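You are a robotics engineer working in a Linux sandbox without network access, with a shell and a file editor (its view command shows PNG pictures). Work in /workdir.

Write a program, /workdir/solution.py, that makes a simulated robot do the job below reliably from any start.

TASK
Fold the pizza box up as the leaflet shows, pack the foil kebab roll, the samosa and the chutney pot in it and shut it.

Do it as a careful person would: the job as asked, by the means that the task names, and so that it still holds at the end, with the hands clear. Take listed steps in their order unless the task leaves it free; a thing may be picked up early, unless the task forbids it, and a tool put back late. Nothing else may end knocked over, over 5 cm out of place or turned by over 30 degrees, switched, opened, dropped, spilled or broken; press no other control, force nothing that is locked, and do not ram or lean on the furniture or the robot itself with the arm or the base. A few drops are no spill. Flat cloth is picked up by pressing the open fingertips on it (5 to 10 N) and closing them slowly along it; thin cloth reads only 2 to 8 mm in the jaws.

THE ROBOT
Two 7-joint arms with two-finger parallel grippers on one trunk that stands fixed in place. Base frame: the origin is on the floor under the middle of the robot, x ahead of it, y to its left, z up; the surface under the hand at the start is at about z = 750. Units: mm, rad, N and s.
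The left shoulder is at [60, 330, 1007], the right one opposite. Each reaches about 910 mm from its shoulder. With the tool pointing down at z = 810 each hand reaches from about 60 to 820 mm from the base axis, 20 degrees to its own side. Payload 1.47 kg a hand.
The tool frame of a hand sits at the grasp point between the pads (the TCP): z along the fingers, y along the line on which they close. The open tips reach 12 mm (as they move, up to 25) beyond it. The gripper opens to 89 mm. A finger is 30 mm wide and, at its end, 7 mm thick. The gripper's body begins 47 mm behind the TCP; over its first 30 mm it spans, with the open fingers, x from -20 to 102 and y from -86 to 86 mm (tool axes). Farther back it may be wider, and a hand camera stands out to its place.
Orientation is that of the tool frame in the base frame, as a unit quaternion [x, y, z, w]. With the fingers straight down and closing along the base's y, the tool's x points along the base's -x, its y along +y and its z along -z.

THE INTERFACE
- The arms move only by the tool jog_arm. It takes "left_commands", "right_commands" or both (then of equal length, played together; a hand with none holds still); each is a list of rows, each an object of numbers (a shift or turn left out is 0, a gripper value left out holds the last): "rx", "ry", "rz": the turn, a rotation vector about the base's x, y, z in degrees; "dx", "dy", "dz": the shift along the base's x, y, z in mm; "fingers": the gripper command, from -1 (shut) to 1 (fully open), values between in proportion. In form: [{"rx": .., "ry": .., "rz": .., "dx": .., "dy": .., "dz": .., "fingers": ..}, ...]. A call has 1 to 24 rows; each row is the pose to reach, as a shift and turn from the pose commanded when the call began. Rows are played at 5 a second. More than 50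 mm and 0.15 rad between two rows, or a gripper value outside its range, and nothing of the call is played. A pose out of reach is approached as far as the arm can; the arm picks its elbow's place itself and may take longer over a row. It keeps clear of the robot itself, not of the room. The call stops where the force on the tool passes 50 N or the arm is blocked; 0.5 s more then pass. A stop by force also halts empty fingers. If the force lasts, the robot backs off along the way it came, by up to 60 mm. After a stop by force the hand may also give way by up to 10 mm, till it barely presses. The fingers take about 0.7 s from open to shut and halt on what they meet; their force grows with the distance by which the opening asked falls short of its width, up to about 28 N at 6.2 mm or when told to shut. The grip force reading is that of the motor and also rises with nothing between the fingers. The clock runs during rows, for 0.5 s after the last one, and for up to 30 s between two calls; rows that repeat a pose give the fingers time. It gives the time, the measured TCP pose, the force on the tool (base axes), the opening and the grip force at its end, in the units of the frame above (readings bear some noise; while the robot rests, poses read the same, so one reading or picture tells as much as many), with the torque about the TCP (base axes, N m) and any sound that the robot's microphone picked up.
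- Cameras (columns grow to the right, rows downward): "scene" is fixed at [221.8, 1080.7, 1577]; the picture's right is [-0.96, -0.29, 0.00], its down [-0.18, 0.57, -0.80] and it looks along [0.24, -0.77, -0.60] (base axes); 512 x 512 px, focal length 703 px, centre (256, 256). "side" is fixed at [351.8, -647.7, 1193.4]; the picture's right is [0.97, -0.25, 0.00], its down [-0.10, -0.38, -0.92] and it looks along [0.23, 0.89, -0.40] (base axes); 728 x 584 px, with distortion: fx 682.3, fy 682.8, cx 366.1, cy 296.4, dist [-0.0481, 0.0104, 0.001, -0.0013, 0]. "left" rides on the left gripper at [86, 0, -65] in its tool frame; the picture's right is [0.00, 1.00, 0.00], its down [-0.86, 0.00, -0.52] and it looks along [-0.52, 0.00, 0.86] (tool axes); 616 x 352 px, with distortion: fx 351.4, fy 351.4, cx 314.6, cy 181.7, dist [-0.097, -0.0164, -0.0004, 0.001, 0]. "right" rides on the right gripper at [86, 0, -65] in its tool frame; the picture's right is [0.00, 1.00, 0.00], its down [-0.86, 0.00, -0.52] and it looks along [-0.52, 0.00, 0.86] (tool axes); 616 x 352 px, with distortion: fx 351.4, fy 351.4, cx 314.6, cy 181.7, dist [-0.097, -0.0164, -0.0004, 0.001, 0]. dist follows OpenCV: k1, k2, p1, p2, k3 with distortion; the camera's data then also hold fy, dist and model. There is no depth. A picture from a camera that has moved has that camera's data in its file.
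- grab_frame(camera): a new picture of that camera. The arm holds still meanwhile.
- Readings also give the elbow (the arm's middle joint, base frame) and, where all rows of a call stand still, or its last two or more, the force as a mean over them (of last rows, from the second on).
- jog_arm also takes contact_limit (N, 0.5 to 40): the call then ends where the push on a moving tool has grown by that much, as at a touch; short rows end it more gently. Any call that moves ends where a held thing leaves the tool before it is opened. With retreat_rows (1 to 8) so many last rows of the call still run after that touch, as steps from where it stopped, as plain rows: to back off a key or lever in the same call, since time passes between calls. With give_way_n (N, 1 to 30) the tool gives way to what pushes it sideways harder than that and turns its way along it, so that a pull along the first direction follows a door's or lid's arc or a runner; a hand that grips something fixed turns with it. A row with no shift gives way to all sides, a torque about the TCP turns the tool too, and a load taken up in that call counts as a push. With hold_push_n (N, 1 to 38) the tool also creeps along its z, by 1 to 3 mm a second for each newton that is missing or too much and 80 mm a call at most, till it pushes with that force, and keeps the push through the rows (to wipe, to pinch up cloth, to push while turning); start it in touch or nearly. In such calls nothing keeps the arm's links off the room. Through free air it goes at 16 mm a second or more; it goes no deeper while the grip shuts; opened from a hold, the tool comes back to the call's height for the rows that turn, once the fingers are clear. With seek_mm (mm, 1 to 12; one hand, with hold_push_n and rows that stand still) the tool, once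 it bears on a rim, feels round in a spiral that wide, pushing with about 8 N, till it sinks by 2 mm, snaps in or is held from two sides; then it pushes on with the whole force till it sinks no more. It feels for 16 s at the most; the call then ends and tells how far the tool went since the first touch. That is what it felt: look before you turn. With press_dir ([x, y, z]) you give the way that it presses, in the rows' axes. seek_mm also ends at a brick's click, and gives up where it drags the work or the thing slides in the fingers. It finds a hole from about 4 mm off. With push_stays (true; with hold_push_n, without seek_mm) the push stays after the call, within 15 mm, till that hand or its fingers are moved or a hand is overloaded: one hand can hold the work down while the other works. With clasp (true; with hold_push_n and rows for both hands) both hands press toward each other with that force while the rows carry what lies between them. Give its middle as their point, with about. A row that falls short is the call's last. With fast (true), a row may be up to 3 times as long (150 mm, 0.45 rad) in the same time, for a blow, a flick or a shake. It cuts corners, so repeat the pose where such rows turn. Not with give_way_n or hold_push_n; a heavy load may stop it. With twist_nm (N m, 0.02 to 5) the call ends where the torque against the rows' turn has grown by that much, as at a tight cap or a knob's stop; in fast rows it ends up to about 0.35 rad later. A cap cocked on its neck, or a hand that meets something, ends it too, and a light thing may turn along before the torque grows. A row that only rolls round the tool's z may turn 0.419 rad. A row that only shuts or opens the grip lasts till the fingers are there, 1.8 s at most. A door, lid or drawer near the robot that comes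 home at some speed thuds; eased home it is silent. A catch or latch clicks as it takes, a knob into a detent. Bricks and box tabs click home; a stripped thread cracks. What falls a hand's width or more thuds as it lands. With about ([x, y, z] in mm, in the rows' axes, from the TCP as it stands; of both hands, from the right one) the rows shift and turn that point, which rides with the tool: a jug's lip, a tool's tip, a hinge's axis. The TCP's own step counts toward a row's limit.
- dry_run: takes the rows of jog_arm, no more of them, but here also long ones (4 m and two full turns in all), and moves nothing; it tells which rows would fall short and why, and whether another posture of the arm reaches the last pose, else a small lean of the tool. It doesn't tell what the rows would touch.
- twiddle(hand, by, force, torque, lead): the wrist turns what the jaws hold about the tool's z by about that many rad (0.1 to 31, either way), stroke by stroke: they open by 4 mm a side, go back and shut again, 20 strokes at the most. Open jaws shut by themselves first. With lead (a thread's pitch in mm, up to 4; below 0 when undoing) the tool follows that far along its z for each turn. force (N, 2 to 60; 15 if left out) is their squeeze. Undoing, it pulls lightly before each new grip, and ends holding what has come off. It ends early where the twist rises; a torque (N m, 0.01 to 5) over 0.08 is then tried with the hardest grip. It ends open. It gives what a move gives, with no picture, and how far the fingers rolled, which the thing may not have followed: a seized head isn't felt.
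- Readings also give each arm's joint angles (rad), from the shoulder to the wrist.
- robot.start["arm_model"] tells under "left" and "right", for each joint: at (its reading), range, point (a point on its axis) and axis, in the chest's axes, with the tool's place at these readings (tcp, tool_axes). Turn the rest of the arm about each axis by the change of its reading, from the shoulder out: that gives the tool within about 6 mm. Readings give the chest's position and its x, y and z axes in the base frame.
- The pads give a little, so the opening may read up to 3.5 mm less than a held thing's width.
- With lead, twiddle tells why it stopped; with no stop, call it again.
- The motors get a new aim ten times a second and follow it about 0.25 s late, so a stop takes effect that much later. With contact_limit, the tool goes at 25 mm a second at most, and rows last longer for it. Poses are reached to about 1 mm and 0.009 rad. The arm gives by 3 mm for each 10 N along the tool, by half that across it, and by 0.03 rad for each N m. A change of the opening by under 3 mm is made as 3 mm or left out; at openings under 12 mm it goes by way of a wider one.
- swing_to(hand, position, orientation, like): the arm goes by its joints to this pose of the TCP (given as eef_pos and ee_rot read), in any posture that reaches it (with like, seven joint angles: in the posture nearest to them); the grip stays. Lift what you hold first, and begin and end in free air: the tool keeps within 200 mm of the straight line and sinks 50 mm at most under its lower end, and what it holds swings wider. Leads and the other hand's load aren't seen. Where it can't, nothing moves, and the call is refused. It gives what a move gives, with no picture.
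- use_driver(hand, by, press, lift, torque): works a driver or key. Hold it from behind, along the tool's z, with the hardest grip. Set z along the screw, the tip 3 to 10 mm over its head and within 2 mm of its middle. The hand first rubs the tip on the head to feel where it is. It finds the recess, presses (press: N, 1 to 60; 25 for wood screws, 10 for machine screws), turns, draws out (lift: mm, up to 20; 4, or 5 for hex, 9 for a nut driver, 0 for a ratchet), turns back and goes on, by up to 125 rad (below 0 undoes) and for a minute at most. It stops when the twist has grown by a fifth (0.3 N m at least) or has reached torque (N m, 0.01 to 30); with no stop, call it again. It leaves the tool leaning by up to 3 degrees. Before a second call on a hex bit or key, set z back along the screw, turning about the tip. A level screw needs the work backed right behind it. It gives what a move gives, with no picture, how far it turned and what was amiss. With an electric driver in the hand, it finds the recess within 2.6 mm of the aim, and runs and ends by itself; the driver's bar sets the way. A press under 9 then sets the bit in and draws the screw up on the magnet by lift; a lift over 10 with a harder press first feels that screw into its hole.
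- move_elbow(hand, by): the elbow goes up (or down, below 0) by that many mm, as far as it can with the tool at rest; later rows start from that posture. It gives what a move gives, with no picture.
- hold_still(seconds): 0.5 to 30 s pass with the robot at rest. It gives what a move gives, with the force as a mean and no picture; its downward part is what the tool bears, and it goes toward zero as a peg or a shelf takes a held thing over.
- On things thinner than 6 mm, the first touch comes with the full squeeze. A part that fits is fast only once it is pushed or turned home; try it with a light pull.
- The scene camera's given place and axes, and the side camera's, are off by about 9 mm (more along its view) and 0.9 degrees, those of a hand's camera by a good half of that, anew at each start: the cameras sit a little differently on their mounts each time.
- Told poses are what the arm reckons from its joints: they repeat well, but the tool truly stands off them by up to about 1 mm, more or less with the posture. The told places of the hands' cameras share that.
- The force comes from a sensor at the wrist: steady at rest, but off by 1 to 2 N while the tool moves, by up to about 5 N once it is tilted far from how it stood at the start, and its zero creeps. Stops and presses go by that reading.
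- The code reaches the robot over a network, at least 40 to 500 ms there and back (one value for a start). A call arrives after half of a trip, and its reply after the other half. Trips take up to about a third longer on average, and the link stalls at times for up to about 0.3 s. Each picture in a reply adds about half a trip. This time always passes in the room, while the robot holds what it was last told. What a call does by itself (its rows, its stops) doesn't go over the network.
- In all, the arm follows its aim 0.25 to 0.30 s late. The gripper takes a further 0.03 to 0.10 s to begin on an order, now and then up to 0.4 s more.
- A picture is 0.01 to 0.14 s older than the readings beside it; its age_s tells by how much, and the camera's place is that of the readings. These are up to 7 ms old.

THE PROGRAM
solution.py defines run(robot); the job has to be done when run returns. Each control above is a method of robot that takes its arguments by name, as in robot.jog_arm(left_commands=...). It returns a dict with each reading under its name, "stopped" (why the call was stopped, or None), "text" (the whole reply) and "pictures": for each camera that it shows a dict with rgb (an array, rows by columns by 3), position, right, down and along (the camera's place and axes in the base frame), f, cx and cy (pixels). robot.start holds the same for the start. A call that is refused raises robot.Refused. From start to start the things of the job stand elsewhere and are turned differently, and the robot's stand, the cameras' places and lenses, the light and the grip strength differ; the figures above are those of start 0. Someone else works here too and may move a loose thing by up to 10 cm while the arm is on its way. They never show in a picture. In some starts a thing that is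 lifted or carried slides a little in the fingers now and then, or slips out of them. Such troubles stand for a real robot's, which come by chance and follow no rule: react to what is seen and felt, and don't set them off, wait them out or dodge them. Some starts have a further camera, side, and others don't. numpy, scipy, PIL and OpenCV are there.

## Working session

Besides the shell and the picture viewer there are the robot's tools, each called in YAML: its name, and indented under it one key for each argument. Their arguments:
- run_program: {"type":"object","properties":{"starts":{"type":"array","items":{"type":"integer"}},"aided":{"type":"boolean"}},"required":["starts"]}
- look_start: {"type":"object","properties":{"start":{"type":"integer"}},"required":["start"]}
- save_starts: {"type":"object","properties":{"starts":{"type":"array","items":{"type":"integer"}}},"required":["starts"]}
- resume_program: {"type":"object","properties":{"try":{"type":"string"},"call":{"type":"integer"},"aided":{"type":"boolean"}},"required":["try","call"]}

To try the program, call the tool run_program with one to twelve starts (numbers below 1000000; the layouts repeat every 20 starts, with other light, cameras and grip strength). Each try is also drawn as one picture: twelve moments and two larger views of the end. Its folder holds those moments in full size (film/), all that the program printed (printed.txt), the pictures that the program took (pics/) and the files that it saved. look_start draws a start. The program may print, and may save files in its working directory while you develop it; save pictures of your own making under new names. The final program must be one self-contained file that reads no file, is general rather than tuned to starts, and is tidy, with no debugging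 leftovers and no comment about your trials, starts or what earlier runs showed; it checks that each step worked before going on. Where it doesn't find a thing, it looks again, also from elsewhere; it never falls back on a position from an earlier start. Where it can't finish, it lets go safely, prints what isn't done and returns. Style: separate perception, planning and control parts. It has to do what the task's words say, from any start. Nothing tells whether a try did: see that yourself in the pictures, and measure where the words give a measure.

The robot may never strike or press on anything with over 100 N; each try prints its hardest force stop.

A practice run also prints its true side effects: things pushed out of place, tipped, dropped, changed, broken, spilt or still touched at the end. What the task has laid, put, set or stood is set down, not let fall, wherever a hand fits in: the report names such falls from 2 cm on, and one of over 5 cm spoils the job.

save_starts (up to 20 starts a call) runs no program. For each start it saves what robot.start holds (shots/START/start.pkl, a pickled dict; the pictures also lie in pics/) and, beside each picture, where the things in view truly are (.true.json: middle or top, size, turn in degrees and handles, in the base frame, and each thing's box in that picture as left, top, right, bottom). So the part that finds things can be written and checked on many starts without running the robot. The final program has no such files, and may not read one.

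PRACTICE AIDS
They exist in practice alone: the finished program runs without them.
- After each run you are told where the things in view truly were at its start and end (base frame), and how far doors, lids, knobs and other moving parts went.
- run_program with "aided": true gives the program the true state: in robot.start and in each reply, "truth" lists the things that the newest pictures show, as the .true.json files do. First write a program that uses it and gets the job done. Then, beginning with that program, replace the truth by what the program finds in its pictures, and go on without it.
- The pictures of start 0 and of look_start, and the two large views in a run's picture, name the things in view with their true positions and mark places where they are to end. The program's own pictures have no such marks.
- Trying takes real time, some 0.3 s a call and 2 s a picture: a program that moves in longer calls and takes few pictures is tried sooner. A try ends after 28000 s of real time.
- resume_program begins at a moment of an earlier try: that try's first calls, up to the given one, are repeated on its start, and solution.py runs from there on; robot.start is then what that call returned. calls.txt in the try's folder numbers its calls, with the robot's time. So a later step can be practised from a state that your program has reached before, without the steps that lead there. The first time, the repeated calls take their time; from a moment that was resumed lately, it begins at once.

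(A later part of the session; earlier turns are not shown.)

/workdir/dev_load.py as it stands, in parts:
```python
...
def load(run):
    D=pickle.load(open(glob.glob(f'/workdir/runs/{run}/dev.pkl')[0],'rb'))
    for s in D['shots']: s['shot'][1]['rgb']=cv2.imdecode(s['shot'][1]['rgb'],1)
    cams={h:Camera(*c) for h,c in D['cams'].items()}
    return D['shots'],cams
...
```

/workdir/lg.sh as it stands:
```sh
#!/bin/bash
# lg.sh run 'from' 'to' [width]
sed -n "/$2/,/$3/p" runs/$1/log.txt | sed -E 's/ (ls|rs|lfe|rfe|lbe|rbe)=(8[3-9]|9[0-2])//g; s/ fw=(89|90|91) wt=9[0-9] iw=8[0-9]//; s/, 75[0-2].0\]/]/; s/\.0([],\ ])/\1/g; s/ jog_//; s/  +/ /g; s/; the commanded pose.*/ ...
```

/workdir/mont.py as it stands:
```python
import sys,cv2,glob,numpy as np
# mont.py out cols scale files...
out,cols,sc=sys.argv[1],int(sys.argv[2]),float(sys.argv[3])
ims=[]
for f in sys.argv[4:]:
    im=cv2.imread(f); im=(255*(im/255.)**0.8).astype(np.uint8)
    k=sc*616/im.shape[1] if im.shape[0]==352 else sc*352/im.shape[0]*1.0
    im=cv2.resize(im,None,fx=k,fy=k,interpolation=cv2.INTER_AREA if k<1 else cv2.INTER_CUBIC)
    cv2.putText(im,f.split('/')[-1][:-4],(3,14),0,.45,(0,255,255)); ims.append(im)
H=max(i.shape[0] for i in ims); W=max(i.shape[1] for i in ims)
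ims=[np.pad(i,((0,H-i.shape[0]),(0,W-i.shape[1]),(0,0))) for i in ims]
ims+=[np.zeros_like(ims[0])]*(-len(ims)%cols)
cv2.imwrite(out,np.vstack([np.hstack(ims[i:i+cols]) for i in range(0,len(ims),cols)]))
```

View /workdir/v.png

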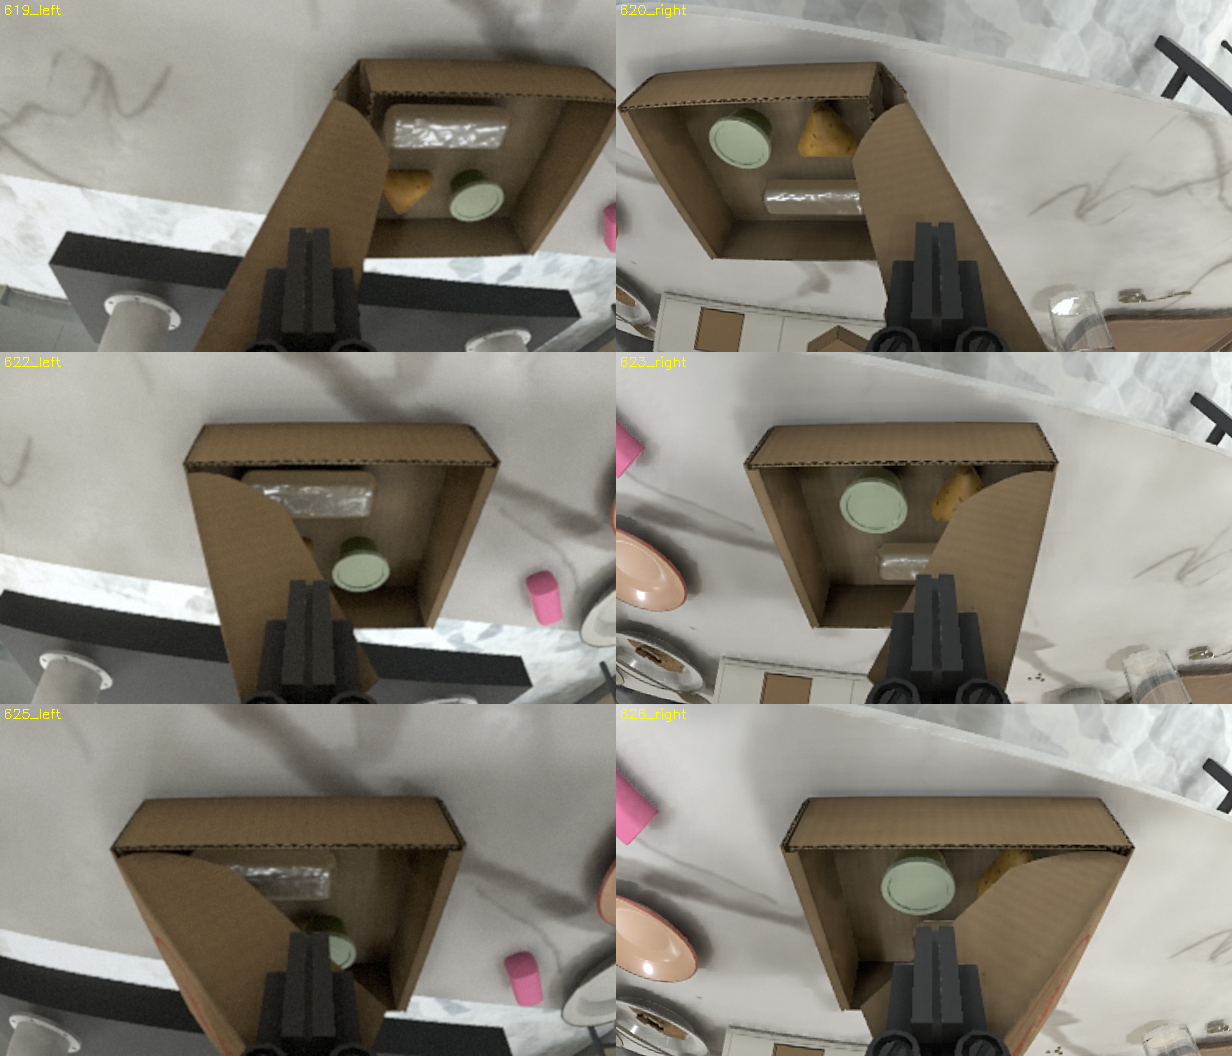

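```bash
cd /workdir; python3 mont.py v.png 3 0.66 runs/105_start102/pics/{635_left,636_right,647_left,658_left,663_left,664_right,669_left,670_right,672_left,673_right,681_left,682_right}.png; cat dev_load.py; cat util.py | head -40
```

```text
import glob,pickle,numpy as np
np.set_printoptions(precision=2,suppress=True,linewidth=170)
for f in sorted(glob.glob('/workdir/src/*.py')): exec(compile(open(f).read(),f,'exec'))
START=pickle.load(open('/workdir/shots/0/start.pkl','rb'))
ARMS={h:Arm(h,START) for h in HANDS}
import cv2
def overlay(v,box,scale=1):
    im=np.clip(np.exp(v.light)[...,None]*np.dstack([np.exp(-v.colour[...,0]/2-v.colour[...,1]/6),np.exp(v.colour[...,1]/3),np.exp(v.colour[...,0]/2-v.colour[...,1]/6)])*1.25,0,255)
    im=(im*(0.6+0.4*v.seen[...,None])).astype(np.uint8); im[...,0]=np.where(v.seen<.5,np.minimum(255,im[...,0].astype(int)+60),im[...,0])
    im=cv2.resize(im,None,fx=scale,fy=scale,interpolation=cv2.INTER_CUBIC)
    if box is not None:
        e=v.edges(box,3); fr=box.frames(); m=e.misses(v,fr)
        A,S=(np.array(p)[e.panel] for p in zip(*fr.values())); px=v.project(np.einsum('nij,nj->ni',A,e.flat)+S)
        for p,f,d in zip(px,e.found,m): cv2.circle(im,tuple(np.int32(((p+.5)*scale-.5)*8)),8,(0,200,0) if f and abs(d)<1.5 else (0,0,255),-1,cv2.LINE_AA,3)
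    return im
def grid(ims,cols,path):
    h,w=max(i.shape[0] for i in ims),max(i.shape[1] for i in ims)
    ims=[cv2.copyMakeBorder(i if i.ndim==3 else cv2.cvtColor(i,cv2.COLOR_GRAY2BGR),0,h-i.shape[0],0,w-i.shape[1],0) for i in ims]; ims+= [ims[0]*0]*(-len(ims)%cols)
    cv2.imwrite(path,np.vstack([np.hstack(ims[k:k+cols]) for k in range(0,len(ims),cols)]))
def survey_views(i,run='052'):
    L=pickle.load(open(f'/workdir/runs/{run}_start{i}/log.pkl','rb'))
    cams={h:Camera(white_of([s['pic'] for s in L if s['hand']==h])) for h in HANDS}
    return cams,[View(s['pic'],cams[s['hand']],s['reading'][s['hand']+'_finger_gap'],ARMS[OTHER[s['hand']]].spheres(vec(*s['reading'][OTHER[s['hand']]+'_joint angles']))) for s in L]
def true_box(T):
    """least squares pose from the truth's panel middles"""
    t=T['pizza box']; b=Box(*t['centre'][:2],t['yaw'])
    return b
def load(run):
    D=pickle.load(open(glob.glob(f'/workdir/runs/{run}/dev.pkl')[0],'rb'))
    for s in D['shots']: s['shot'][1]['rgb']=cv2.imdecode(s['shot'][1]['rgb'],1)
    cams={h:Camera(*c) for h,c in D['cams'].items()}
    return D['shots'],cams
def mkview(s,cams): h,p,g,a=s['shot']; return View(p,cams[h],g,a)
import numpy as np, cv2, pickle, json, glob
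def project(cam,P):
    d=np.asarray(P,float)-np.asarray(cam['position'])
    z=d@np.asarray(cam['along']); z=np.where(z>1,z,np.nan)
    x=d@np.asarray(cam['right'])/z; y=d@np.asarray(cam['down'])/z
    k=cam.get('dist')
    if k is not None:
        r2=x*x+y*y; g=1+k[0]*r2+k[1]*r2**2+k[4]*r2**3
        g=np.where(r2<1.6,g,np.nan)
        x,y=x*g+2*k[2]*x*y+k[3]*(r2+2*x*x), y*g+k[2]*(r2+2*y*y)+2*k[3]*x*y
    return np.stack([cam['cx']+cam['f']*x,cam['cy']+cam.get('fy',cam['f'])*y],-1)
def rect(cam,c,yaw,xr,yr,s,z=753):
    xs=np.arange(xr[0],xr[1],1/s); ys=np.arange(yr[0],yr[1],1/s)
    Y,X=np.meshgrid(ys,xs)
    ca,sa=np.cos(yaw),np.sin(yaw)
    P=np.stack([c[0]+ca*X-sa*Y,c[1]+sa*X+ca*Y,0*X+z],-1)
    uv=np.nan_to_num(project(cam,P),nan=-10).astype(np.float32)
    return cv2.remap(cam['rgb'],uv[...,0],uv[...,1],cv2.INTER_CUBIC)
def loadpic(path):
    c=json.load(open(path.replace('.png','.json'))); c['rgb']=cv2.imread(path)[...,::-1].copy(); return c
```

View /workdir/v.png

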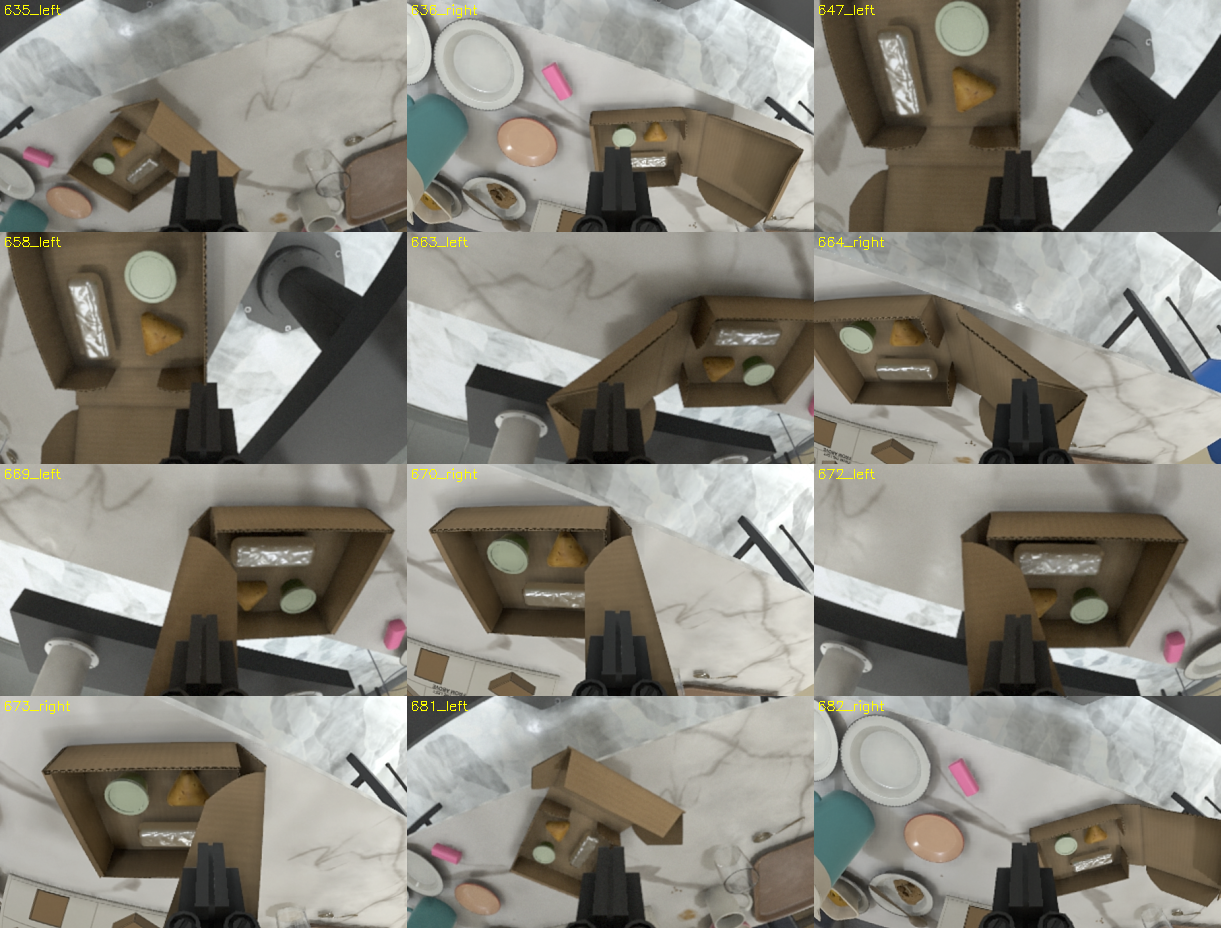

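```bash
cd /workdir; ./lg.sh 106_start102 'STEP fold one side' 'DONE fold one side' 170 | head -70; grep -n "swing_to" runs/105_start111/calls.txt | awk -F'[ :]' '{printf "%s(%s) ",$2,$3}' | cut -c600-1800
```

```text
STEP fold one side up call 15 cpu 3
 # 16 26.6 swin l [ 329.3 329.7 1079.9] F[-0.1 0.2 0.2] g0.0/18 [[496, -21] 1 ]
 # 17 28.4 swin r [ 329.7 -269.6 1079.7] F[0.1 0.1 0.4] g0.0/17.9 [[496, -21] 1 ]
 # 18 33.3 swin r [330.2 -29.8 944.1] F[0.2 0.2 0.1] g0.0/17.6 [[496, -21] 1 ]
 # 19 35.5 swin l [535.4 -19.4 947.7] F[-0.1 -0.1 0.1] g0.0/17.5 [[496, -21] 1 ]
FIT 8 q=0.96 err -1.8 -1.7 0.5
 # 21 37 l [534.7 -19.9 874.8] F[-0.7 -0.4 0.1] g0.0/17.7 [[496, -21] 1 ]
 # 22 40 l [534.1 -19.5 816.3] F[-0.4 0. 0.2] g0.0/17.4 [[496, -21] 1 ]
 # 23 43.2 l [534.6 -19.5 784.5] F[-0.5 -0.2 0.3] g0.0/17.3 [[496, -21] 1 ]
 # 24 45.8 l [530.2 -18.6 780.4] F[ 9.5 1.9 36.6] g0.0/16.3 [[496, -21] 1 ]
FIT 9 q=0.96 err -1.8 -1.5 0.4
 # 26 48.1 r [329.6 -32.8 869.9] F[0. 0.2 0.2] g0.0/18 (l F[ 9.2 1.9 36.7]) [[496, -21] 1 ]
 # 27 51 r [329. -32.9 811.6] F[ 0.2 0.2 -0.1] g0.0/18.1 (l F[ 9.1 1.9 36.8]) [[496, -21] 1 ]
 # 28 54.3 r [329.5 -32.4 780.2] F[0.2 0.2 0.1] g0.0/17.7 (l F[ 9.2 1.8 36.6]) [[496, -21] 1 ]
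 # 29 55.7 r [329.5 -32.6 773.3] F[0.1 0.5 0.2] g0.0/17.8 (l F[ 9. 2. 37.1]) [[496, -21] 1 ]
 # 30 56.5 r [329.1 -32.3 771.5] F[0.2 0.1 0.2] g0.0/18.4 (l F[ 9.1 2.1 36.9]) [[496, -21] 1 ]
 # 31 58.5 r [336.4 -32.4 774.9] F[-3.3 0.2 0.7] g0.0/15.8 (l F[ 9.3 1.9 36.6]) [[496, -21] 1 ]
 # 32 59.8 r [336.8 -32.3 774.8] F[-14.6 -1.3 5. ] g0.0/16.4 (l F[ 9.6 1.7 36.2]) [[496, -21] 1 ]
 # 33 61 r [337.1 -32.4 778.5] F[-18.1 0.9 -0.2] g0.0/16 (l F[ 9.6 1.7 36.2]) [[496, -21] 1 ls=4]
 # 34 62 r [337.5 -32.5 777.1] F[-23.1 -0.1 0.7] g0.0/16.1 (l F[10. 1.5 35.7]) [[496, -21] 1 ls=2]
 # 35 63.2 r [338.4 -32.4 784.9] F[-20.7 -0.4 -0.2] g0.0/15.3 (l F[ 9.9 1.6 36. ]) [[496, -21] 1 ls=11]
 # 36 64.5 r [353.7 -31.6 799.5] F[-0.7 0.4 -0.5] g0.0/18.1 (l F[ 9.3 1.6 36.4]) [[496, -21] 1 ls=4]
SETBACK the finger slipped off the flap's end line [2155, 1809, 1832, 1471] ['logged', 'fold_first_side', 'fold_flap', 'prise']
 # 37 65.9 r [353.4 -32. 939.9] F[ 0.1 0.1 -0.2] g0.0/17.8 (l F[ 9.1 2. 36.2]) [[496, -21] 1 ls=4]
 # 38 67.9 l [530.7 -19.1 793. ] F[-0.5 -0.1 0. ] g0.0/18 [[496, -21] 1 ls=4]
 # 39 69.3 l [530.4 -18.5 940.9] F[-0.5 -0.2 0.5] g0.0/17.7 [[496, -21] 1 ls=4]
 # 40 71.6 swin l [ 329.7 330.6 1080.4] F[-0.1 0.2 0.2] g0.0/17.9 [[496, -21] 1 ls=4]
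 # 41 77.3 swin r [ 330.6 -270.3 1080. ] F[0.3 0.1 0. ] g0.0/18.6 [[496, -21] 1 ls=4]
 # 42 78.1 l [ 329.9 330.5 1080.4] F[-0.1 0.1 0.1] g0.0/18 r [ 330.6 -270.3 1080. ] F[ 0.3 0.1 -0.1] g0.0/17.1 [[496, -21] 1 ls=4]
 # 43 80.7 swin l [ 310.1 229.9 1119.9] F[-0.1 0.2 0.1] g0.0/18.3 [[496, -21] 1 ls=4]
 # 44 85.8 swin r [ 309.7 -190.5 1119.5] F[-0.1 0. 0.1] g0.0/18.3 [[496, -21] 1 ls=4]
 # 47 89.4 swin l [ 640.3 199.6 1089.9] F[-1. 0.3 -0.8] g0.0/17.9 [[496, -21] 1 ls=4]
 # 48 93.8 swin r [ 640.6 -110.3 1089.6] F[0.6 0. 0.4] g0.0/18 [[496, -21] 1 ls=4]
 # 51 96.3 swin l [ 519.7 330.8 1089.3] F[ 0.1 0.1 -0.2] g0.0/17.8 [[496, -21] 1 ls=4]
 # 52 98.5 swin r [ 519. -229.9 1090.1] F[ 0.1 -0.1 -0.1] g0.0/18.1 [[496, -21] 1 ls=4]
FIT 15 q=0.92 err -0.6 -0.6 0.4 ls=4/3.7
FIT 15 q=0.92 err -0.6 -0.5 0.4 ls=4/3.7
FOOD 15 foil kebab roll s=0.62 [709. -36.] 86 ([710, -33, 764], -93, 0)
FOOD 15 samosa s=0.80 [686.5 214. ] 15 ([684, 210, 764], 135, 0)
FOOD 15 chutney pot s=0.83 [ 729. -138.5] 0 ([730, -138, 764], -68, 0)
 # 55 101.9 swin l [ 329.9 330.1 1080.1] F[0. 0.1 0.1] g0.0/18.1 [[496, -21] 1 ls=4]
 # 56 103.8 swin r [ 329.7 -269.9 1080. ] F[ 0.4 -0.2 0.1] g0.0/17.9 [[496, -21] 1 ls=4]
 # 57 108.7 swin r [329.7 -30.5 943.8] F[0.1 0. 0.2] g0.0/18.2 [[496, -21] 1 ls=4]
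 # 58 111.1 swin l [535.1 -19.5 948.1] F[-0.4 -0.1 0.1] g0.0/17.8 [[496, -21] 1 ls=4]
FIT 16 q=0.95 err -2.6 -1.8 0.4 ls=4/3.7
 # 60 112.6 l [534.3 -19.8 874.6] F[-0.3 -0.6 0.2] g0.0/17.4 [[496, -21] 1 ls=4]
 # 61 115.5 l [533.1 -19.3 815.6] F[-0.5 -0.2 0.3] g0.0/18.2 [[496, -21] 1 ls=4]
 # 62 118.8 l [533.5 -19.2 784.1] F[-0.6 -0.2 0.2] g0.0/17.9 [[496, -21] 1 ls=4]
 # 63 121.4 l [530. -19. 780.4] F[ 8.8 1.6 36.7] g0.0/15.9 [[496, -21] 1 ls=4]
FIT 17 q=0.96 err -2.5 -1.8 0.4 ls=3/3.7
 # 65 122.8 r [328. -31.7 870.7] F[ 0. 0.1 -0.2] g0.0/18 (l F[ 8.5 1.7 37.3]) [[496, -21] 1 ls=4]
 # 66 125.8 r [328.4 -31.4 812.5] F[ 0.1 -0.1 0.3] g0.0/17.9 (l F[ 8.7 1.5 36.4]) [[496, -21] 1 ls=4]
 # 67 129 r [328.3 -32.3 780.6] F[-0.1 0. 0.2] g0.0/17.4 (l F[ 8.4 1.7 37.1]) [[496, -21] 1 ls=4]
 # 68 130.4 r [328.3 -31.6 773.5] F[-0.1 0. 0.4] g0.0/17.1 (l F[ 8.5 1.6 36.8]) [[496, -21] 1 ls=4]
 # 69 131.2 r [328. -32.1 771.2] F[ 0.1 -0.1 0.3] g0.0/17.6 (l F[ 8.2 1.9 37.1]) [[496, -21] 1 ls=4]
 # 70 133.5 r [336.1 -31.8 775.5] F[-2.9 -0.5 1.2] g0.0/16 (l F[ 8.6 1.7 37.1]) [[496, -21] 1 ls=3]
 # 71 134.7 r [336.5 -31.8 775.4] F[-12.9 0.3 1.9] g0.0/16.3 (l F[ 9. 1.6 36.5]) [[496, -21] 1 ls=3]
 # 72 135.5 r [336.5 -31.8 774.9] F[-16.4 0.4 2.2] g0.0/16.1 (l F[ 9.1 1.5 36.4]) [[496, -21] 1 ls=2]
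 # 73 136.6 r [337.1 -31.7 778.7] F[-20.7 -0.6 1.5] g0.0/16.5 (l F[ 9.5 1.2 35.9]) [[496, -21] 1 ls=6]
 # 74 137.4 r [337.2 -31.6 778.8] F[-22.2 -1.6 2.3] g0.0/15.8 (l F[ 9.4 1.4 36.1]) [[496, -21] 1 ls=6]
 # 75 138.4 r [338.1 -31.9 784.6] F[-22.4 -0.1 1.9] g0.0/16 (l F[ 9.6 1.3 35.9]) [[496, -21] 1 ls=13]
 # 76 139.6 r [341.8 -31.7 795.6] F[-18.7 -1.1 2.8] g0.0/16.1 (l F[ 9.5 1.4 36.1]) [[496, -21] 1 ls=25]
 # 77 140.8 r [348.2 -31.6 807. ] F[-12.1 -0.7 3.7] g0.0/16 (l F[ 9.3 1.4 36.2]) [[496, -21] 1 ls=40]
 # 78 142.3 r [340. -31.6 792.8] F[-7.6 -0.7 2.1] g0.0/16.3 (l F[ 8.9 1.5 36.6]) [[496, -21] 1 ls=22]
 # 79 144.5 r [338.3 -31.8 775.9] F[-5. 0.3 1.3] g0.0/15.9 (l F[ 8.8 1.7 36.8]) [[496, -21] 1 ls=16]
 # 80 147.1 r [362.4 -31.1 808.3] F[-5.3 -0.2 0.6] g0.0/15.9 (l F[ 8.8 1.6 36.7]) [[496, -21] 1 ls=61]
 # 81 149.5 r [415. -30.1 807.1] F[-3.8 -0.5 1.2] g0.0/15.9 (l F[ 8.7 1.7 36.9]) [[496, -21] 1 ls=131]
 # 82 150.6 r [418.8 -29.9 803.9] F[-6.1 -1.5 4. ] g0.0/16.6 (l F[ 8.9 1.4 36.6]) [[496, -21] 1 ls=137 lfe=-4 lbe=-4]
 # 83 151.6 r [421.1 -29.9 801.2] F[-7.9 -1.5 6.1] g0.0/15.7 (l F[ 9. 1.4 36.4]) [[496, -21] 1 ls=142 lfe=-14 lbe=-14]
 # 84 152.6 r [423.3 -29.6 798.1] F[-10.3 -3.3 10.4] g0.0/16.1 (l F[ 9.1 1.4 36.2]) [[496, -21] 1 ls=146 lfe=-25 lbe=-25]
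783.5) 466(787.1) 481(820.1) 482(822.7) 484(826.1) 485(831.2) 488(834.7) 489(839.1) 492(841.6) 493(843.8) 496(848.0) 497(849.8) 498(852.6) 499(855.6) 529(910.2) 530(912.8) 531(917.0) 532(919.9) 553(961.5) 554(963.1) 566(982.8) 592(1012.0) 594(1015.7) 621(1049.6) 623(1053.4) 649(1084.5) 651(1087.3) 652(1089.2) 653(1094.2) 674(1127.5) 675(1128.7) 692(1148.7) 
```

```bash
cd /workdir; sed -n '375,482p' runs/105_start111/calls.txt | awk '{printf "%s:%s%s ",$1,substr($4,1,1),$2}'; echo; ./lg.sh 106_start111 'STEP fold the lid.s right wing' 'DONE fold the lid.s right' 150 | head -30;  ./lg.sh 106_start111 'STEP fold the lid.s left wing' 'DONE fold the lid.s left' 150
```

```text
375:j626.4 376:j627.6 377:j629.2 378:j630.2 379:g630.3 380:s633.4 381:s635.7 382:s639.3 383:g639.4 384:j641.5 385:j644.4 386:j647.6 387:j650.7 388:j653.3 389:g653.4 390:j654.9 391:j657.8 392:j661.0 393:j663.2 394:j665.0 395:j666.2 396:j667.2 397:j668.2 398:j669.0 399:j670.2 400:j671.4 401:j672.6 402:j674.8 403:j677.2 404:j678.4 405:j680.6 406:j681.6 407:j682.9 408:j684.9 409:g685.0 410:j687.1 411:s689.8 412:s692.7 413:g692.8 414:j694.1 415:j695.4 416:j698.4 417:j701.6 418:j702.8 419:j705.8 420:j706.8 421:j708.2 422:j709.4 423:g709.5 424:s712.7 425:s714.4 426:s717.9 427:g718.0 428:j720.1 429:j723.0 430:j726.2 431:j728.8 432:g728.9 433:j731.0 434:j733.9 435:j737.1 436:j738.7 437:j739.5 438:j741.5 439:j742.5 440:j743.3 441:j744.3 442:j745.3 443:j746.5 444:j747.7 445:j748.9 446:j750.9 447:j753.4 448:j755.8 449:j756.8 450:j757.8 451:j758.8 452:j759.8 453:j760.6 454:h763.7 455:j766.7 456:j769.3 457:j770.1 458:j771.1 459:j772.1 460:j774.1 461:g774.2 462:j776.3 463:s778.0 464:s780.7 465:s783.5 466:s787.1 467:g787.2 468:j789.3 469:j792.2 470:j796.2 471:j799.3 472:j802.4 473:j805.0 474:g805.1 475:j806.4 476:j809.3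 477:j812.5 478:j814.2 479:j815.9 480:j817.3 481:s820.1 482:s822.7 
STEP fold the lid's right wing up call 321 cpu 13
 # 322 531 l [451.6 164.4 939.2] F[-0.1 0.1 -0.6] g0.0/23 [[448, 149] 0]
 # 323 533 swin r [ 330.4 -270.1 1079.5] F[-0.7 -0.6 -0.4] g0.0/20.2 [[448, 149] 0]
 # 324 537 swin l [357. 149.6 944.4] F[0.1 0.2 0.2] g0.0/22.2 [[448, 149] 0]
FIT 39 q=0.90 err 0.7 -0.5 -0.2
 # 326 538.4 l [356.7 149.5 944.2] F[-0.2 0.1 -0.2] g36.0/0 [[448, 149] 0]
 # 327 539.6 l [357. 148.7 883.7] F[-0.2 0.4 0.3] g36.0/0.1 [[448, 149] 0]
 # 328 542.6 l [356.8 149. 826.2] F[-0.3 0.1 0.1] g36.0/0 [[448, 149] 0]
 # 329 545.8 l [357.3 148.8 793.8] F[-0.3 0.2 0. ] g36.0/0.1 [[448, 149] 0]
 # 330 547 l [357.2 148.9 793.7] F[-0.5 0.2 0. ] g2.9/25.2 [[449, 149] 0]
 # 331 551.1 l [370.4 3.6 793.8] F[-0.2 0.3 0.2] g2.9/24.9 [[462, 4] 0]
 # 332 552.1 l [370.4 3.7 793.7] F[-0.3 0.3 0.1] g30.0/0 [[462, 4] 0]
 # 333 553.5 l [369.5 4.2 943.2] F[ 0.1 0.5 -0.3] g30.0/0 [[462, 4] 0]
 # 334 554.5 l [369.8 3.8 943.7] F[-0.1 0. -0.1] g0.0/22.8 [[462, 4] 0]
FIT 40 q=0.88 err 0.5 -0.9 -0.2
 # 336 557.5 swin l [ 329.4 330.7 1080.2] F[-0.4 0.3 -0.2] g0.0/22.6 [[462, 4] 0]
 # 337 560 swin l [617.4 262.5 943.8] F[-0.3 0.5 0.1] g0.0/22.8 [[462, 4] 0]
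 # 338 562.5 swin r [449. 251.9 948.1] F[-0.2 -0.6 -0.6] g0.0/20.6 [[462, 4] 0]
FIT 41 q=0.93 err -1 -0.4 -0.3
 # 340 564.8 r [447.5 251.9 874.7] F[-0.5 -0.2 -0.6] g0.0/20.2 [[462, 4] 0]
 # 341 567.7 r [447. 251.7 816.2] F[-0.5 -0.3 -0.7] g0.0/20.6 [[462, 4] 0]
 # 342 570.9 r [446.8 251.9 784.6] F[-0.8 -0.4 -0.6] g0.0/20.1 [[462, 4] 0]
 # 343 573.5 r [446.9 249.6 780.8] F[-10.4 1.3 36.4] g0.0/22.2 [[462, 4] 0]
FIT 42 q=0.92 err -1.2 -0.3 -0.3
 # 345 575 l [615.3 262.7 871.8] F[ 0.1 -0.2 0.4] g0.0/22.2 (r F[-10.6 0.9 36.7]) [[462, 4] 0]
 # 346 578 l [615.2 262.3 813. ] F[-0.2 0. -0.1] g0.0/22.2 (r F[-10.3 1.2 36.6]) [[462, 4] 0]
 # 347 581.2 l [614.5 263.2 781.1] F[-0.1 0.2 -0.1] g0.0/22.7 (r F[-10.4 1.3 36.5]) [[462, 4] 0]
 # 348 583.3 l [614.7 262.8 774.2] F[-1.9 0. 3.2] g0.0/22.9 (r F[-9.8 1.4 36.4]) [[462, 4] 0]
 # 349 585.1 l [609.4 262.8 776.3] F[ 6.9 -0.5 -0.1] g0.0/22.1 (r F[-10.1 1.2 36.5]) [[462, 4] 0 rlw=2]
 # 350 586.1 l [609. 262.8 777. ] F[13.9 -0.2 -0.2] g0.0/22.4 (r F[-10.3 1.2 36.7]) [[462, 4] 0 rlw=3]
STEP fold the lid's left wing up call 403 cpu 15
 # 404 675.1 r [461.1 229.8 939.9] F[-0.2 -0.5 -0.7] g0.0/20.8 [[462, 4] 0 lf=99 rlw=48]
 # 405 676.8 swin l [ 330.4 330.6 1079.1] F[-0.6 -0.2 -0.1] g0.0/22.8 [[462, 4] 0 lf=99 rlw=48]
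 # 406 679.3 swin r [ 330. -270.2 1080.4] F[-0.7 -0.8 -0.4] g0.0/20.5 [[462, 4] 0 lf=99 rlw=48]
 # 407 684 swin l [310.9 265.8 943.9] F[-0.2 0.2 -0.1] g0.0/23 [[462, 4] 0 lf=99 rlw=48]
 # 408 687.4 swin r [479.2 252.7 948.6] F[-0.5 -0.1 -0.6] g0.0/20.5 [[462, 4] 0 lf=99 rlw=48]
FIT 47 q=0.93 err 1.2 0.3 -0.4 rlw=50/48 lf=98/98.9
 # 410 688.9 r [480. 252.1 875.1] F[-0.5 -0.5 -0.2] g0.0/19.7 [[462, 4] 0 lf=99 rlw=48]
 # 411 691.9 r [479.3 251.6 816.3] F[-0.5 -0.5 -0.1] g0.0/20.7 [[462, 4] 0 lf=99 rlw=48]
 # 412 695.8 r [479. 252.5 783.6] F[-0.7 -0.7 -0.8] g0.0/20 [[462, 4] 0 lf=99 rlw=48]
 # 413 698.9 r [473.4 250.7 781.4] F[-1.2 -0.8 0.9] g0.0/20.2 [[462, 4] 0 lf=99 rlw=48] stopped in row 10 (right hand): the arm was blocked
 # 414 702 r [472.1 249.7 781.5] F[-1.3 -1.1 1.5] g0.0/20.7 [[461, 4] 0 lf=99 rlw=48] stopped in row 10 (right hand): the arm was blocked
 # 415 704.6 r [471.1 248.9 780.7] F[11.2 1.5 24.7] g0.0/22 [[461, 4] 0 lf=99 rlw=48]
FIT 48 q=0.90 err 1.2 -0.3 -0.4 rlw=50/47.9 lf=98/98.9
 # 417 706.1 l [309.8 263.8 870.8] F[-0.3 0.4 0.2] g0.0/22.5 (r F[11.2 1.5 24.8]) [[461, 4] 0 lf=99 rlw=48]
 # 418 709.1 l [310.4 264.4 812.1] F[-0.2 0.1 -0.1] g0.0/23.2 (r F[11.2 1.9 24.8]) [[461, 4] 0 lf=99 rlw=48]
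 # 419 712.3 l [310.1 264.3 780. ] F[-0.3 0. 0. ] g0.0/22.7 (r F[11. 1.4 24.7]) [[461, 4] 0 lf=99 rlw=48]
 # 420 713.7 l [310.8 264.2 774.3] F[-1.4 -0.1 3.1] g0.0/22.8 (r F[10.7 1.4 24.8]) [[461, 4] 0 lf=99 rlw=48]
 # 421 715.5 l [314.9 264.7 774.3] F[-9.1 -1.3 5.2] g0.0/22 (r F[11. 1.9 24.7]) [[461, 4] 0 lf=99 rlw=48]
 # 422 716.5 l [315.2 264.6 774.5] F[-14.1 0.3 4. ] g0.0/21.9 (r F[11.1 1.4 24.6]) [[461, 4] 0 lf=99 rlw=48]
 # 423 717.3 l [315.3 264.6 774.6] F[-17.3 -0.7 3.1] g0.0/21.9 (r F[11. 1.5 24.5]) [[461, 4] 0 lf=99 rlw=48]
 # 424 718.3 l [316. 264.7 777.9] F[-19. -3. -0.8] g0.0/22.1 (r F[11.1 1.4 24.3]) [[461, 4] 0 lf=99 llw=4 rlw=48]
 # 425 719.3 l [315.8 264.7 776.9] F[-22.9 2.8 0.6] g0.0/21.6 (r F[11. 1.5 24.4]) [[461, 4] 0 lf=99 llw=3 rlw=48]
 # 426 720.3 l [316.7 264.7 782.4] F[-22.7 -1.2 -0.6] g0.0/22.3 (r F[11.1 1.5 24.5]) [[461, 4] 0 lf=99 llw=10 rlw=48]
 # 427 721.5 l [319.6 264.6 792.9] F[-20.6 1.1 2. ] g0.0/21.6 (r F[11.1 1.5 24.5]) [[461, 4] 0 lf=99 llw=24 rlw=48]
 # 428 722.7 l [324.8 264.5 802.8] F[-14.8 3.4 4.5] g0.0/22.1 (r F[11.2 1.6 24.5]) [[461, 4] 0 lf=99 llw=39 rlw=48]
 # 429 724.1 l [318.2 264.7 791.2] F[-6.8 1.3 1.2] g0.0/22.4 (r F[10.6 1.2 24.7]) [[461, 4] 0 lf=99 llw=22 rlw=48]
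 # 430 726.1 l [316. 264.5 774.7] F[-5.9 -1.8 0.8] g0.0/22 (r F[10.7 1. 24.9]) [[461, 4] 0 lf=99 llw=14 rlw=48]
 # 431 728.5 l [336.6 264.5 803.5] F[-6.7 -0.6 1.6] g0.0/22 (r F[10.7 1. 25.1]) [[461, 4] 0 lf=99 llw=60 rlw=48]
 # 432 729.8 l [360.3 264.3 808.3] F[-5.5 -0.9 -2.4] g0.0/22.2 (r F[10.3 1.1 25.2]) [[461, 4] 0 lf=99 llw=93 rlw=48]
 # 433 732.1 l [322.4 264.7 802.2] F[-0.4 0.2 0. ] g0.0/23 (r F[10.2 0.8 24.9]) [[461, 4] 0 lf=99 llw=46 rlw=48]
 # 434 733.1 l [321.8 264.7 841.4] F[-0.2 0.1 -0.3] g0.0/22.2 (r F[10.3 0.3 25.6]) [[461, 4] 0 lf=99 llw=46 rlw=48]
 # 435 734.3 l [309.7 264.4 943.9] F[-0.4 0. -0.1] g0.0/23.1 (r F[10.2 0.4 25. ]) [[461, 4] 0 lf=99 llw=46 rlw=48]
 # 436 736.3 r [473.2 249.5 794.9] F[-0.6 -0.5 -0.6] g0.0/20 [[461, 4] 0 lf=99 llw=46 rlw=48]
FIT 49 q=0.90 err 0.9 -0.7 -0.2 rlw=50/47.9 lf=98/98.9 llw=47/45.7
FIT 49 q=0.88 err 1 -0.8 -0.3 rlw=50/47.9 lf=98/98.9 llw=46/45.7
DONE fold the lid's left wing up [[461, 4] 0 lf=99 llw=46 rlw=48]
```

```bash
cd /workdir; ls runs/105_start111/film; ls runs/105_start111/pics | grep png | tr '\n' ' ' | cut -c400-1200; grep -n grab runs/105_start111/calls.txt | awk -F'[ :]' '{printf "%s ",$2}'; sed -n '322,378p' runs/105_start111/calls.txt | awk '{printf "%s:%s%s ",$1,substr($4,1,1),$2}'
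```

```text
00_0s.png
01_39s.png
02_86s.png
03_130s.png
04_182s.png
05_287s.png
06_399s.png
07_612s.png
08_714s.png
09_839s.png
10_1035s.png
11_1149s.png
207_left.png 215_right.png 221_right.png 232_right.png 234_right.png 245_right.png 251_left.png 260_left.png 262_left.png 272_left.png 276_right.png 282_right.png 368_right.png 372_left.png 383_left.png 387_left.png 392_left.png 404_left.png 405_right.png 408_left.png 409_right.png 412_left.png 413_right.png 417_left.png 427_left.png 431_left.png 438_left.png 459_left.png 463_left.png 473_left.png 478_left.png 483_left.png 513_left.png 519_left.png 527_left.png 539_left.png 540_right.png 544_left.png 545_right.png 548_left.png 549_right.png 554_left.png 561_left.png 582_left.png 588_left.png 593_left.png 607_left.png 611_left.png 622_left.png 624_left.png 626_left.png 635_right.png 650_left.png 652_left.png 654_left.png 664_right.png 680_left.png 682_left.png 684_left.png 693_right.png 708_
1 2 6 7 10 11 14 15 20 25 54 58 68 72 77 106 110 119 121 130 132 142 146 151 161 163 173 180 185 195 197 207 212 221 223 232 236 241 323 327 337 341 346 357 358 361 362 365 366 369 379 383 389 409 413 423 427 432 461 467 474 486 487 490 491 494 495 500 507 527 533 538 551 555 565 567 569 578 593 595 597 607 622 624 626 635 650 655 656 661 662 664 665 667 668 676 691 322:j522.1 323:g522.2 324:j524.2 325:s526.3 326:s530.2 327:g530.3 328:j531.6 329:j532.9 330:j535.8 331:j539.0 332:j540.2 333:j544.3 334:j545.3 335:j546.7 336:j547.9 337:g548.0 338:s550.8 339:s553.3 340:s556.6 341:g556.7 342:j558.1 343:j561.1 344:j564.3 345:j566.9 346:g567.0 347:j569.1 348:j572.0 349:j574.0 350:j576.2 351:j578.4 352:s580.7 353:s583.2 354:j584.8 355:s587.3 356:s592.5 357:g592.6 358:g592.7 359:s595.9 360:s600.4 361:g600.5 362:g600.6 363:s602.8 364:s605.0 365:g605.1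 366:g605.3 367:s608.6 368:s612.0 369:g612.1 370:j613.4 371:j614.6 372:j617.6 373:j620.8 374:j622.4 375:j626.4 376:j627.6 377:j629.2 378:j630.2 
```

```bash
cd /workdir; python3 mont.py v.png 2 1 runs/105_start111/pics/{392_left,527_left,539_left}.png runs/105_start111/film/08_714s.png; python3 - <<'E'
import json
for n in ('387_left','392_left','519_left','527_left'):
    print(n,json.load(open(f'/workdir/runs/105_start111/pics/{n}.json'))['position'])
E
```

```text
387_left [703.4, 263.8, 1010.0]
392_left [702.6, 263.6, 1010.7]
519_left [223.0, 313.5, 1009.9]
527_left [222.8, 313.4, 1010.0]
```

View /workdir/v.png

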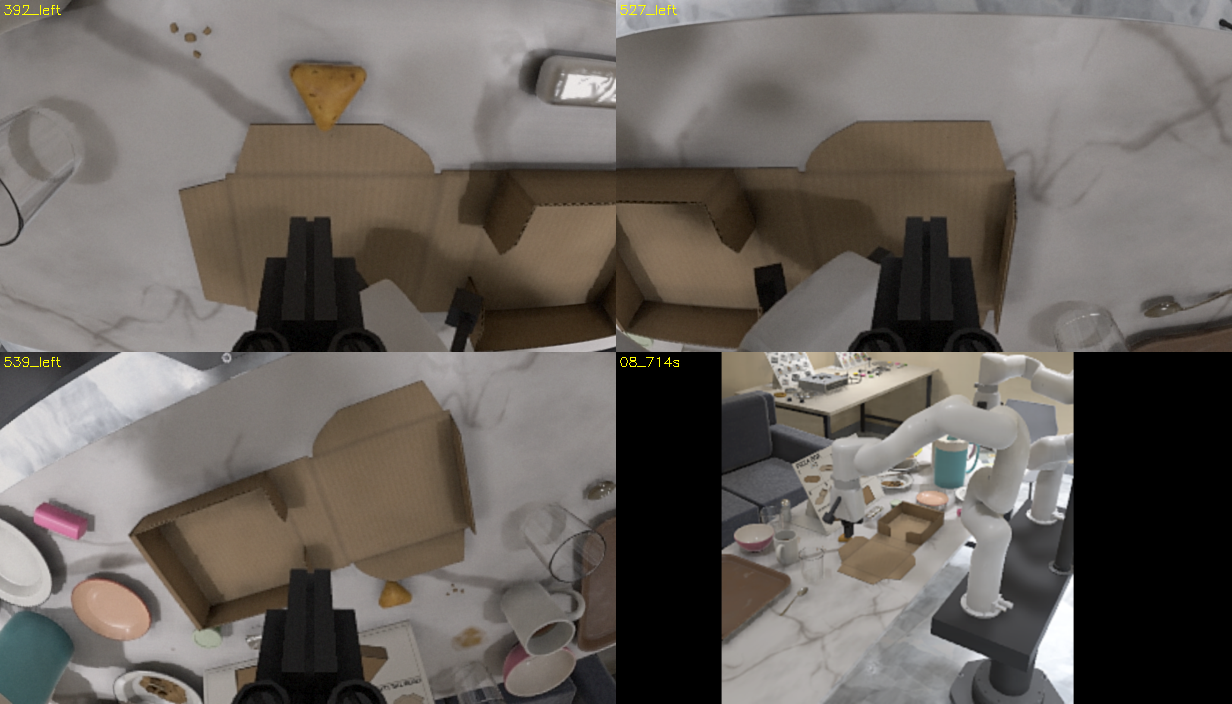

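```bash
cd /workdir; cat > solution.py <<'E'
import numpy as np
def run(robot):
    r=robot.start
    def show(r): print(r['left_eef_pos'],r['left_ft_force'],r['left_moment'],np.round(r['left_joint angles'],2).tolist(),'R',r['right_eef_pos'],r['right_ft_force'],r['stopped'])
    show(r); print(np.round(r['right_joint angles'],2).tolist(), r['left_elbow'], r['right_elbow'])
    for i in range(8):
        r=robot.jog_arm(left_commands=[{'dz':-1.0}]); show(r)
        if r['stopped']: break
    robot.grab_frame(camera='scene'); robot.grab_frame(camera='left')
E
```

```text
(no output)
```

resume_program:
  try: "105_start111"
  call: 477
  aided: true

```text
start 111: the program ran to its end; ended at 819 s after 10 calls; force stops 0; side effects: pizza box lid is still touched; picture: runs/107_start111/film.png
truly, at the start (base frame, mm): pizza box middle [419.0, 198.0, 751.0], turned 11.0 degrees; foil kebab roll middle [636.0, 44.0, 764.0], turned 90.0 degrees; pizza box inside top [419.0, 200.0, 753.0], turned 11.0 degrees; samosa middle [635.0, 177.0, 764.0], turned -11.0 degrees; chutney pot middle [596.0, -63.0, 764.0], turned -40.0 degrees; pizza box inner wall middle [456.0, 19.0, 751.0], turned to -0.0 degrees (shut 90.0, open 0.0); pizza box wall top middle [450.0, 48.0, 751.0], turned to -0.0 degrees (shut 90.0, open 0.0); pizza box front wall middle [444.0, 77.0, 751.0], turned to -0.0 degrees (shut 90.0, open 0.0); peach saucer middle [495.0, -195.0, 761.0], turned -90.0 degrees; toothpick holder middle [329.0, -161.0, 764.0], turned -46.0 degrees; pizza box left front ear middle [328.0, 55.0, 751.0], turned to -0.0 degrees (shut 90.0, open 0.0); pizza box right front ear middle [559.0, 101.0, 751.0], turned to -0.0 degrees (shut 90.0, open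 0.0); holder cap middle [305.0, -184.0, 764.0], turned -49.0 degrees; pizza box back wall middle [395.0, 319.0, 751.0], turned to 0.0 degrees (shut 90.0, open 0.0); pizza box left back ear middle [280.0, 295.0, 751.0], turned to 0.0 degrees (shut 90.0, open 0.0); pizza box left side middle [304.0, 175.0, 751.0], turned to 0.0 degrees (shut 90.0, open 0.0)
truly, at the end (base frame, mm): pizza box middle [461.0, 53.0, 752.0], turned 0.0 degrees; foil kebab roll middle [636.0, 44.0, 764.0], turned 90.0 degrees; pizza box inside top [461.0, 55.0, 753.0], turned 0.0 degrees; samosa middle [627.0, 258.0, 764.0], turned -33.0 degrees; chutney pot middle [596.0, -63.0, 764.0], turned -40.0 degrees; pizza box lid middle [460.0, 294.0, 751.0], turned to 0.1 degrees (shut 90.0, open 0.0); pizza box left lid wing middle [352.0, 297.0, 752.0], turned to 0.3 degrees (shut 90.0, open 0.0); pizza box lid flap middle [459.0, 382.0, 773.0], turned to 98.2 degrees (shut 90.0, open 0.0); pizza box right lid wing middle [561.0, 298.0, 767.0], turned to 46.7 degrees (shut 90.0, open 0.0); pizza box back wall middle [460.0, 176.0, 751.0], turned to -0.1 degrees (shut 90.0, open 0.0); pizza box right back ear middle [523.0, 149.0, 778.0], turned to 84.1 degrees (shut 90.0, open 0.0); pizza box left back ear middle [398.0, 148.0, 778.0], turned to 85.3 degrees (shut 90.0, open 0.0); tumbler middle [580.0, 495.0, 796.0], turned -90.0 degrees; pizza box right side middle [552.0, 53.0, 778.0], turned to 89.9 degrees (shut 90.0, open 0.0); pizza box left side middle [369.0, 53.0, 778.0], turned to 90.0 degrees (shut 90.0, open 0.0); mug middle [715.0, 475.0, 797.0], turned 110.0 degrees
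truly, parts that move: pizza box inner wall turns from 90 (shut) to 0 (open) degrees: -0 at the start, -0 to 109.4 on the way, 85.5 at the end; pizza box wall top turns from 90 (shut) to 0 (open) degrees: -0 at the start, -0 to 98 on the way, 93.6 at the end; pizza box front wall turns from 90 (shut) to 0 (open) degrees: -0 at the start, -0.1 to 90.6 on the way, 89.5 at the end; pizza box left front ear turns from 90 (shut) to 0 (open) degrees: -0 at the start, -74 to 151.7 on the way, 89.6 at the end; pizza box right front ear turns from 90 (shut) to 0 (open) degrees: -0 at the start, -77.6 to 149.4 on the way, 89.6 at the end; pizza box back wall turns from 90 (shut) to 0 (open) degrees: 0 at the start, -0.2 to 0.3 on the way, -0.1 at the end; pizza box left back ear turns from 90 (shut) to 0 (open) degrees: 0 at the start, -74 to 152.3 on the way, 85.3 at the end; pizza box left side turns from 90 (shut) to 0 (open) degrees: 0 at the start, 0 to 159.7 on the way, 90 at the end
[308.7, 312.5, 780.3] [-0.2, 0.0, -0.1] [0.0, -0.02, -0.01] [-0.61, -0.44, 0.88, 2.98, 0.67, 0.56, 2.76] R [464.4, 297.5, 780.8] [10.4, 2.2, 25.0] None
[0.65, 0.96, 0.4, 1.47, -0.25, 0.24, 2.62] [5.2, 242.1, 1286.0] [260.2, -151.0, 1134.8]
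[308.4, 312.2, 779.5] [-0.2, 0.2, 0.0] [-0.04, 0.0, 0.0] [-0.62, -0.44, 0.88, 2.98, 0.67, 0.55, 2.76] R [464.4, 297.5, 780.8] [10.3, 2.0, 25.0] None
[308.4, 312.0, 778.5] [-0.2, 0.1, -0.1] [0.0, 0.0, 0.0] [-0.62, -0.43, 0.88, 2.99, 0.68, 0.55, 2.76] R [464.4, 297.5, 780.8] [10.2, 1.9, 24.9] None
[308.6, 312.0, 777.2] [-0.1, 0.2, 0.2] [-0.04, -0.02, -0.01] [-0.6, -0.42, 0.86, 2.99, 0.65, 0.53, 2.78] R [464.3, 297.5, 780.8] [9.8, 0.8, 25.6] None
[308.9, 312.2, 775.9] [-0.2, 0.1, -0.1] [-0.01, -0.02, -0.02] [-0.6, -0.4, 0.86, 2.99, 0.65, 0.52, 2.78] R [464.3, 297.5, 780.8] [9.9, 1.4, 25.5] None
[308.6, 312.1, 774.9] [-0.1, 0.2, -0.1] [-0.02, 0.0, -0.01] [-0.6, -0.4, 0.86, 2.99, 0.65, 0.51, 2.78] R [464.3, 297.5, 780.8] [10.0, 1.0, 25.4] None
[308.7, 311.9, 774.4] [-0.3, 0.1, 1.2] [-0.01, -0.06, -0.02] [-0.6, -0.4, 0.87, 2.99, 0.65, 0.51, 2.78] R [464.2, 297.4, 780.8] [10.1, 1.6, 25.3] None
[308.7, 311.9, 774.4] [-0.8, 0.5, 2.9] [0.01, -0.04, -0.01] [-0.6, -0.4, 0.87, 2.99, 0.65, 0.51, 2.78] R [464.2, 297.4, 780.8] [10.0, 1.2, 25.1] None
[308.7, 311.9, 774.4] [-1.4, -1.9, 5.7] [-0.03, -0.02, -0.03] [-0.6, -0.4, 0.86, 2.99, 0.65, 0.51, 2.78] R [464.2, 297.4, 780.8] [10.1, 1.4, 25.2] None
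```

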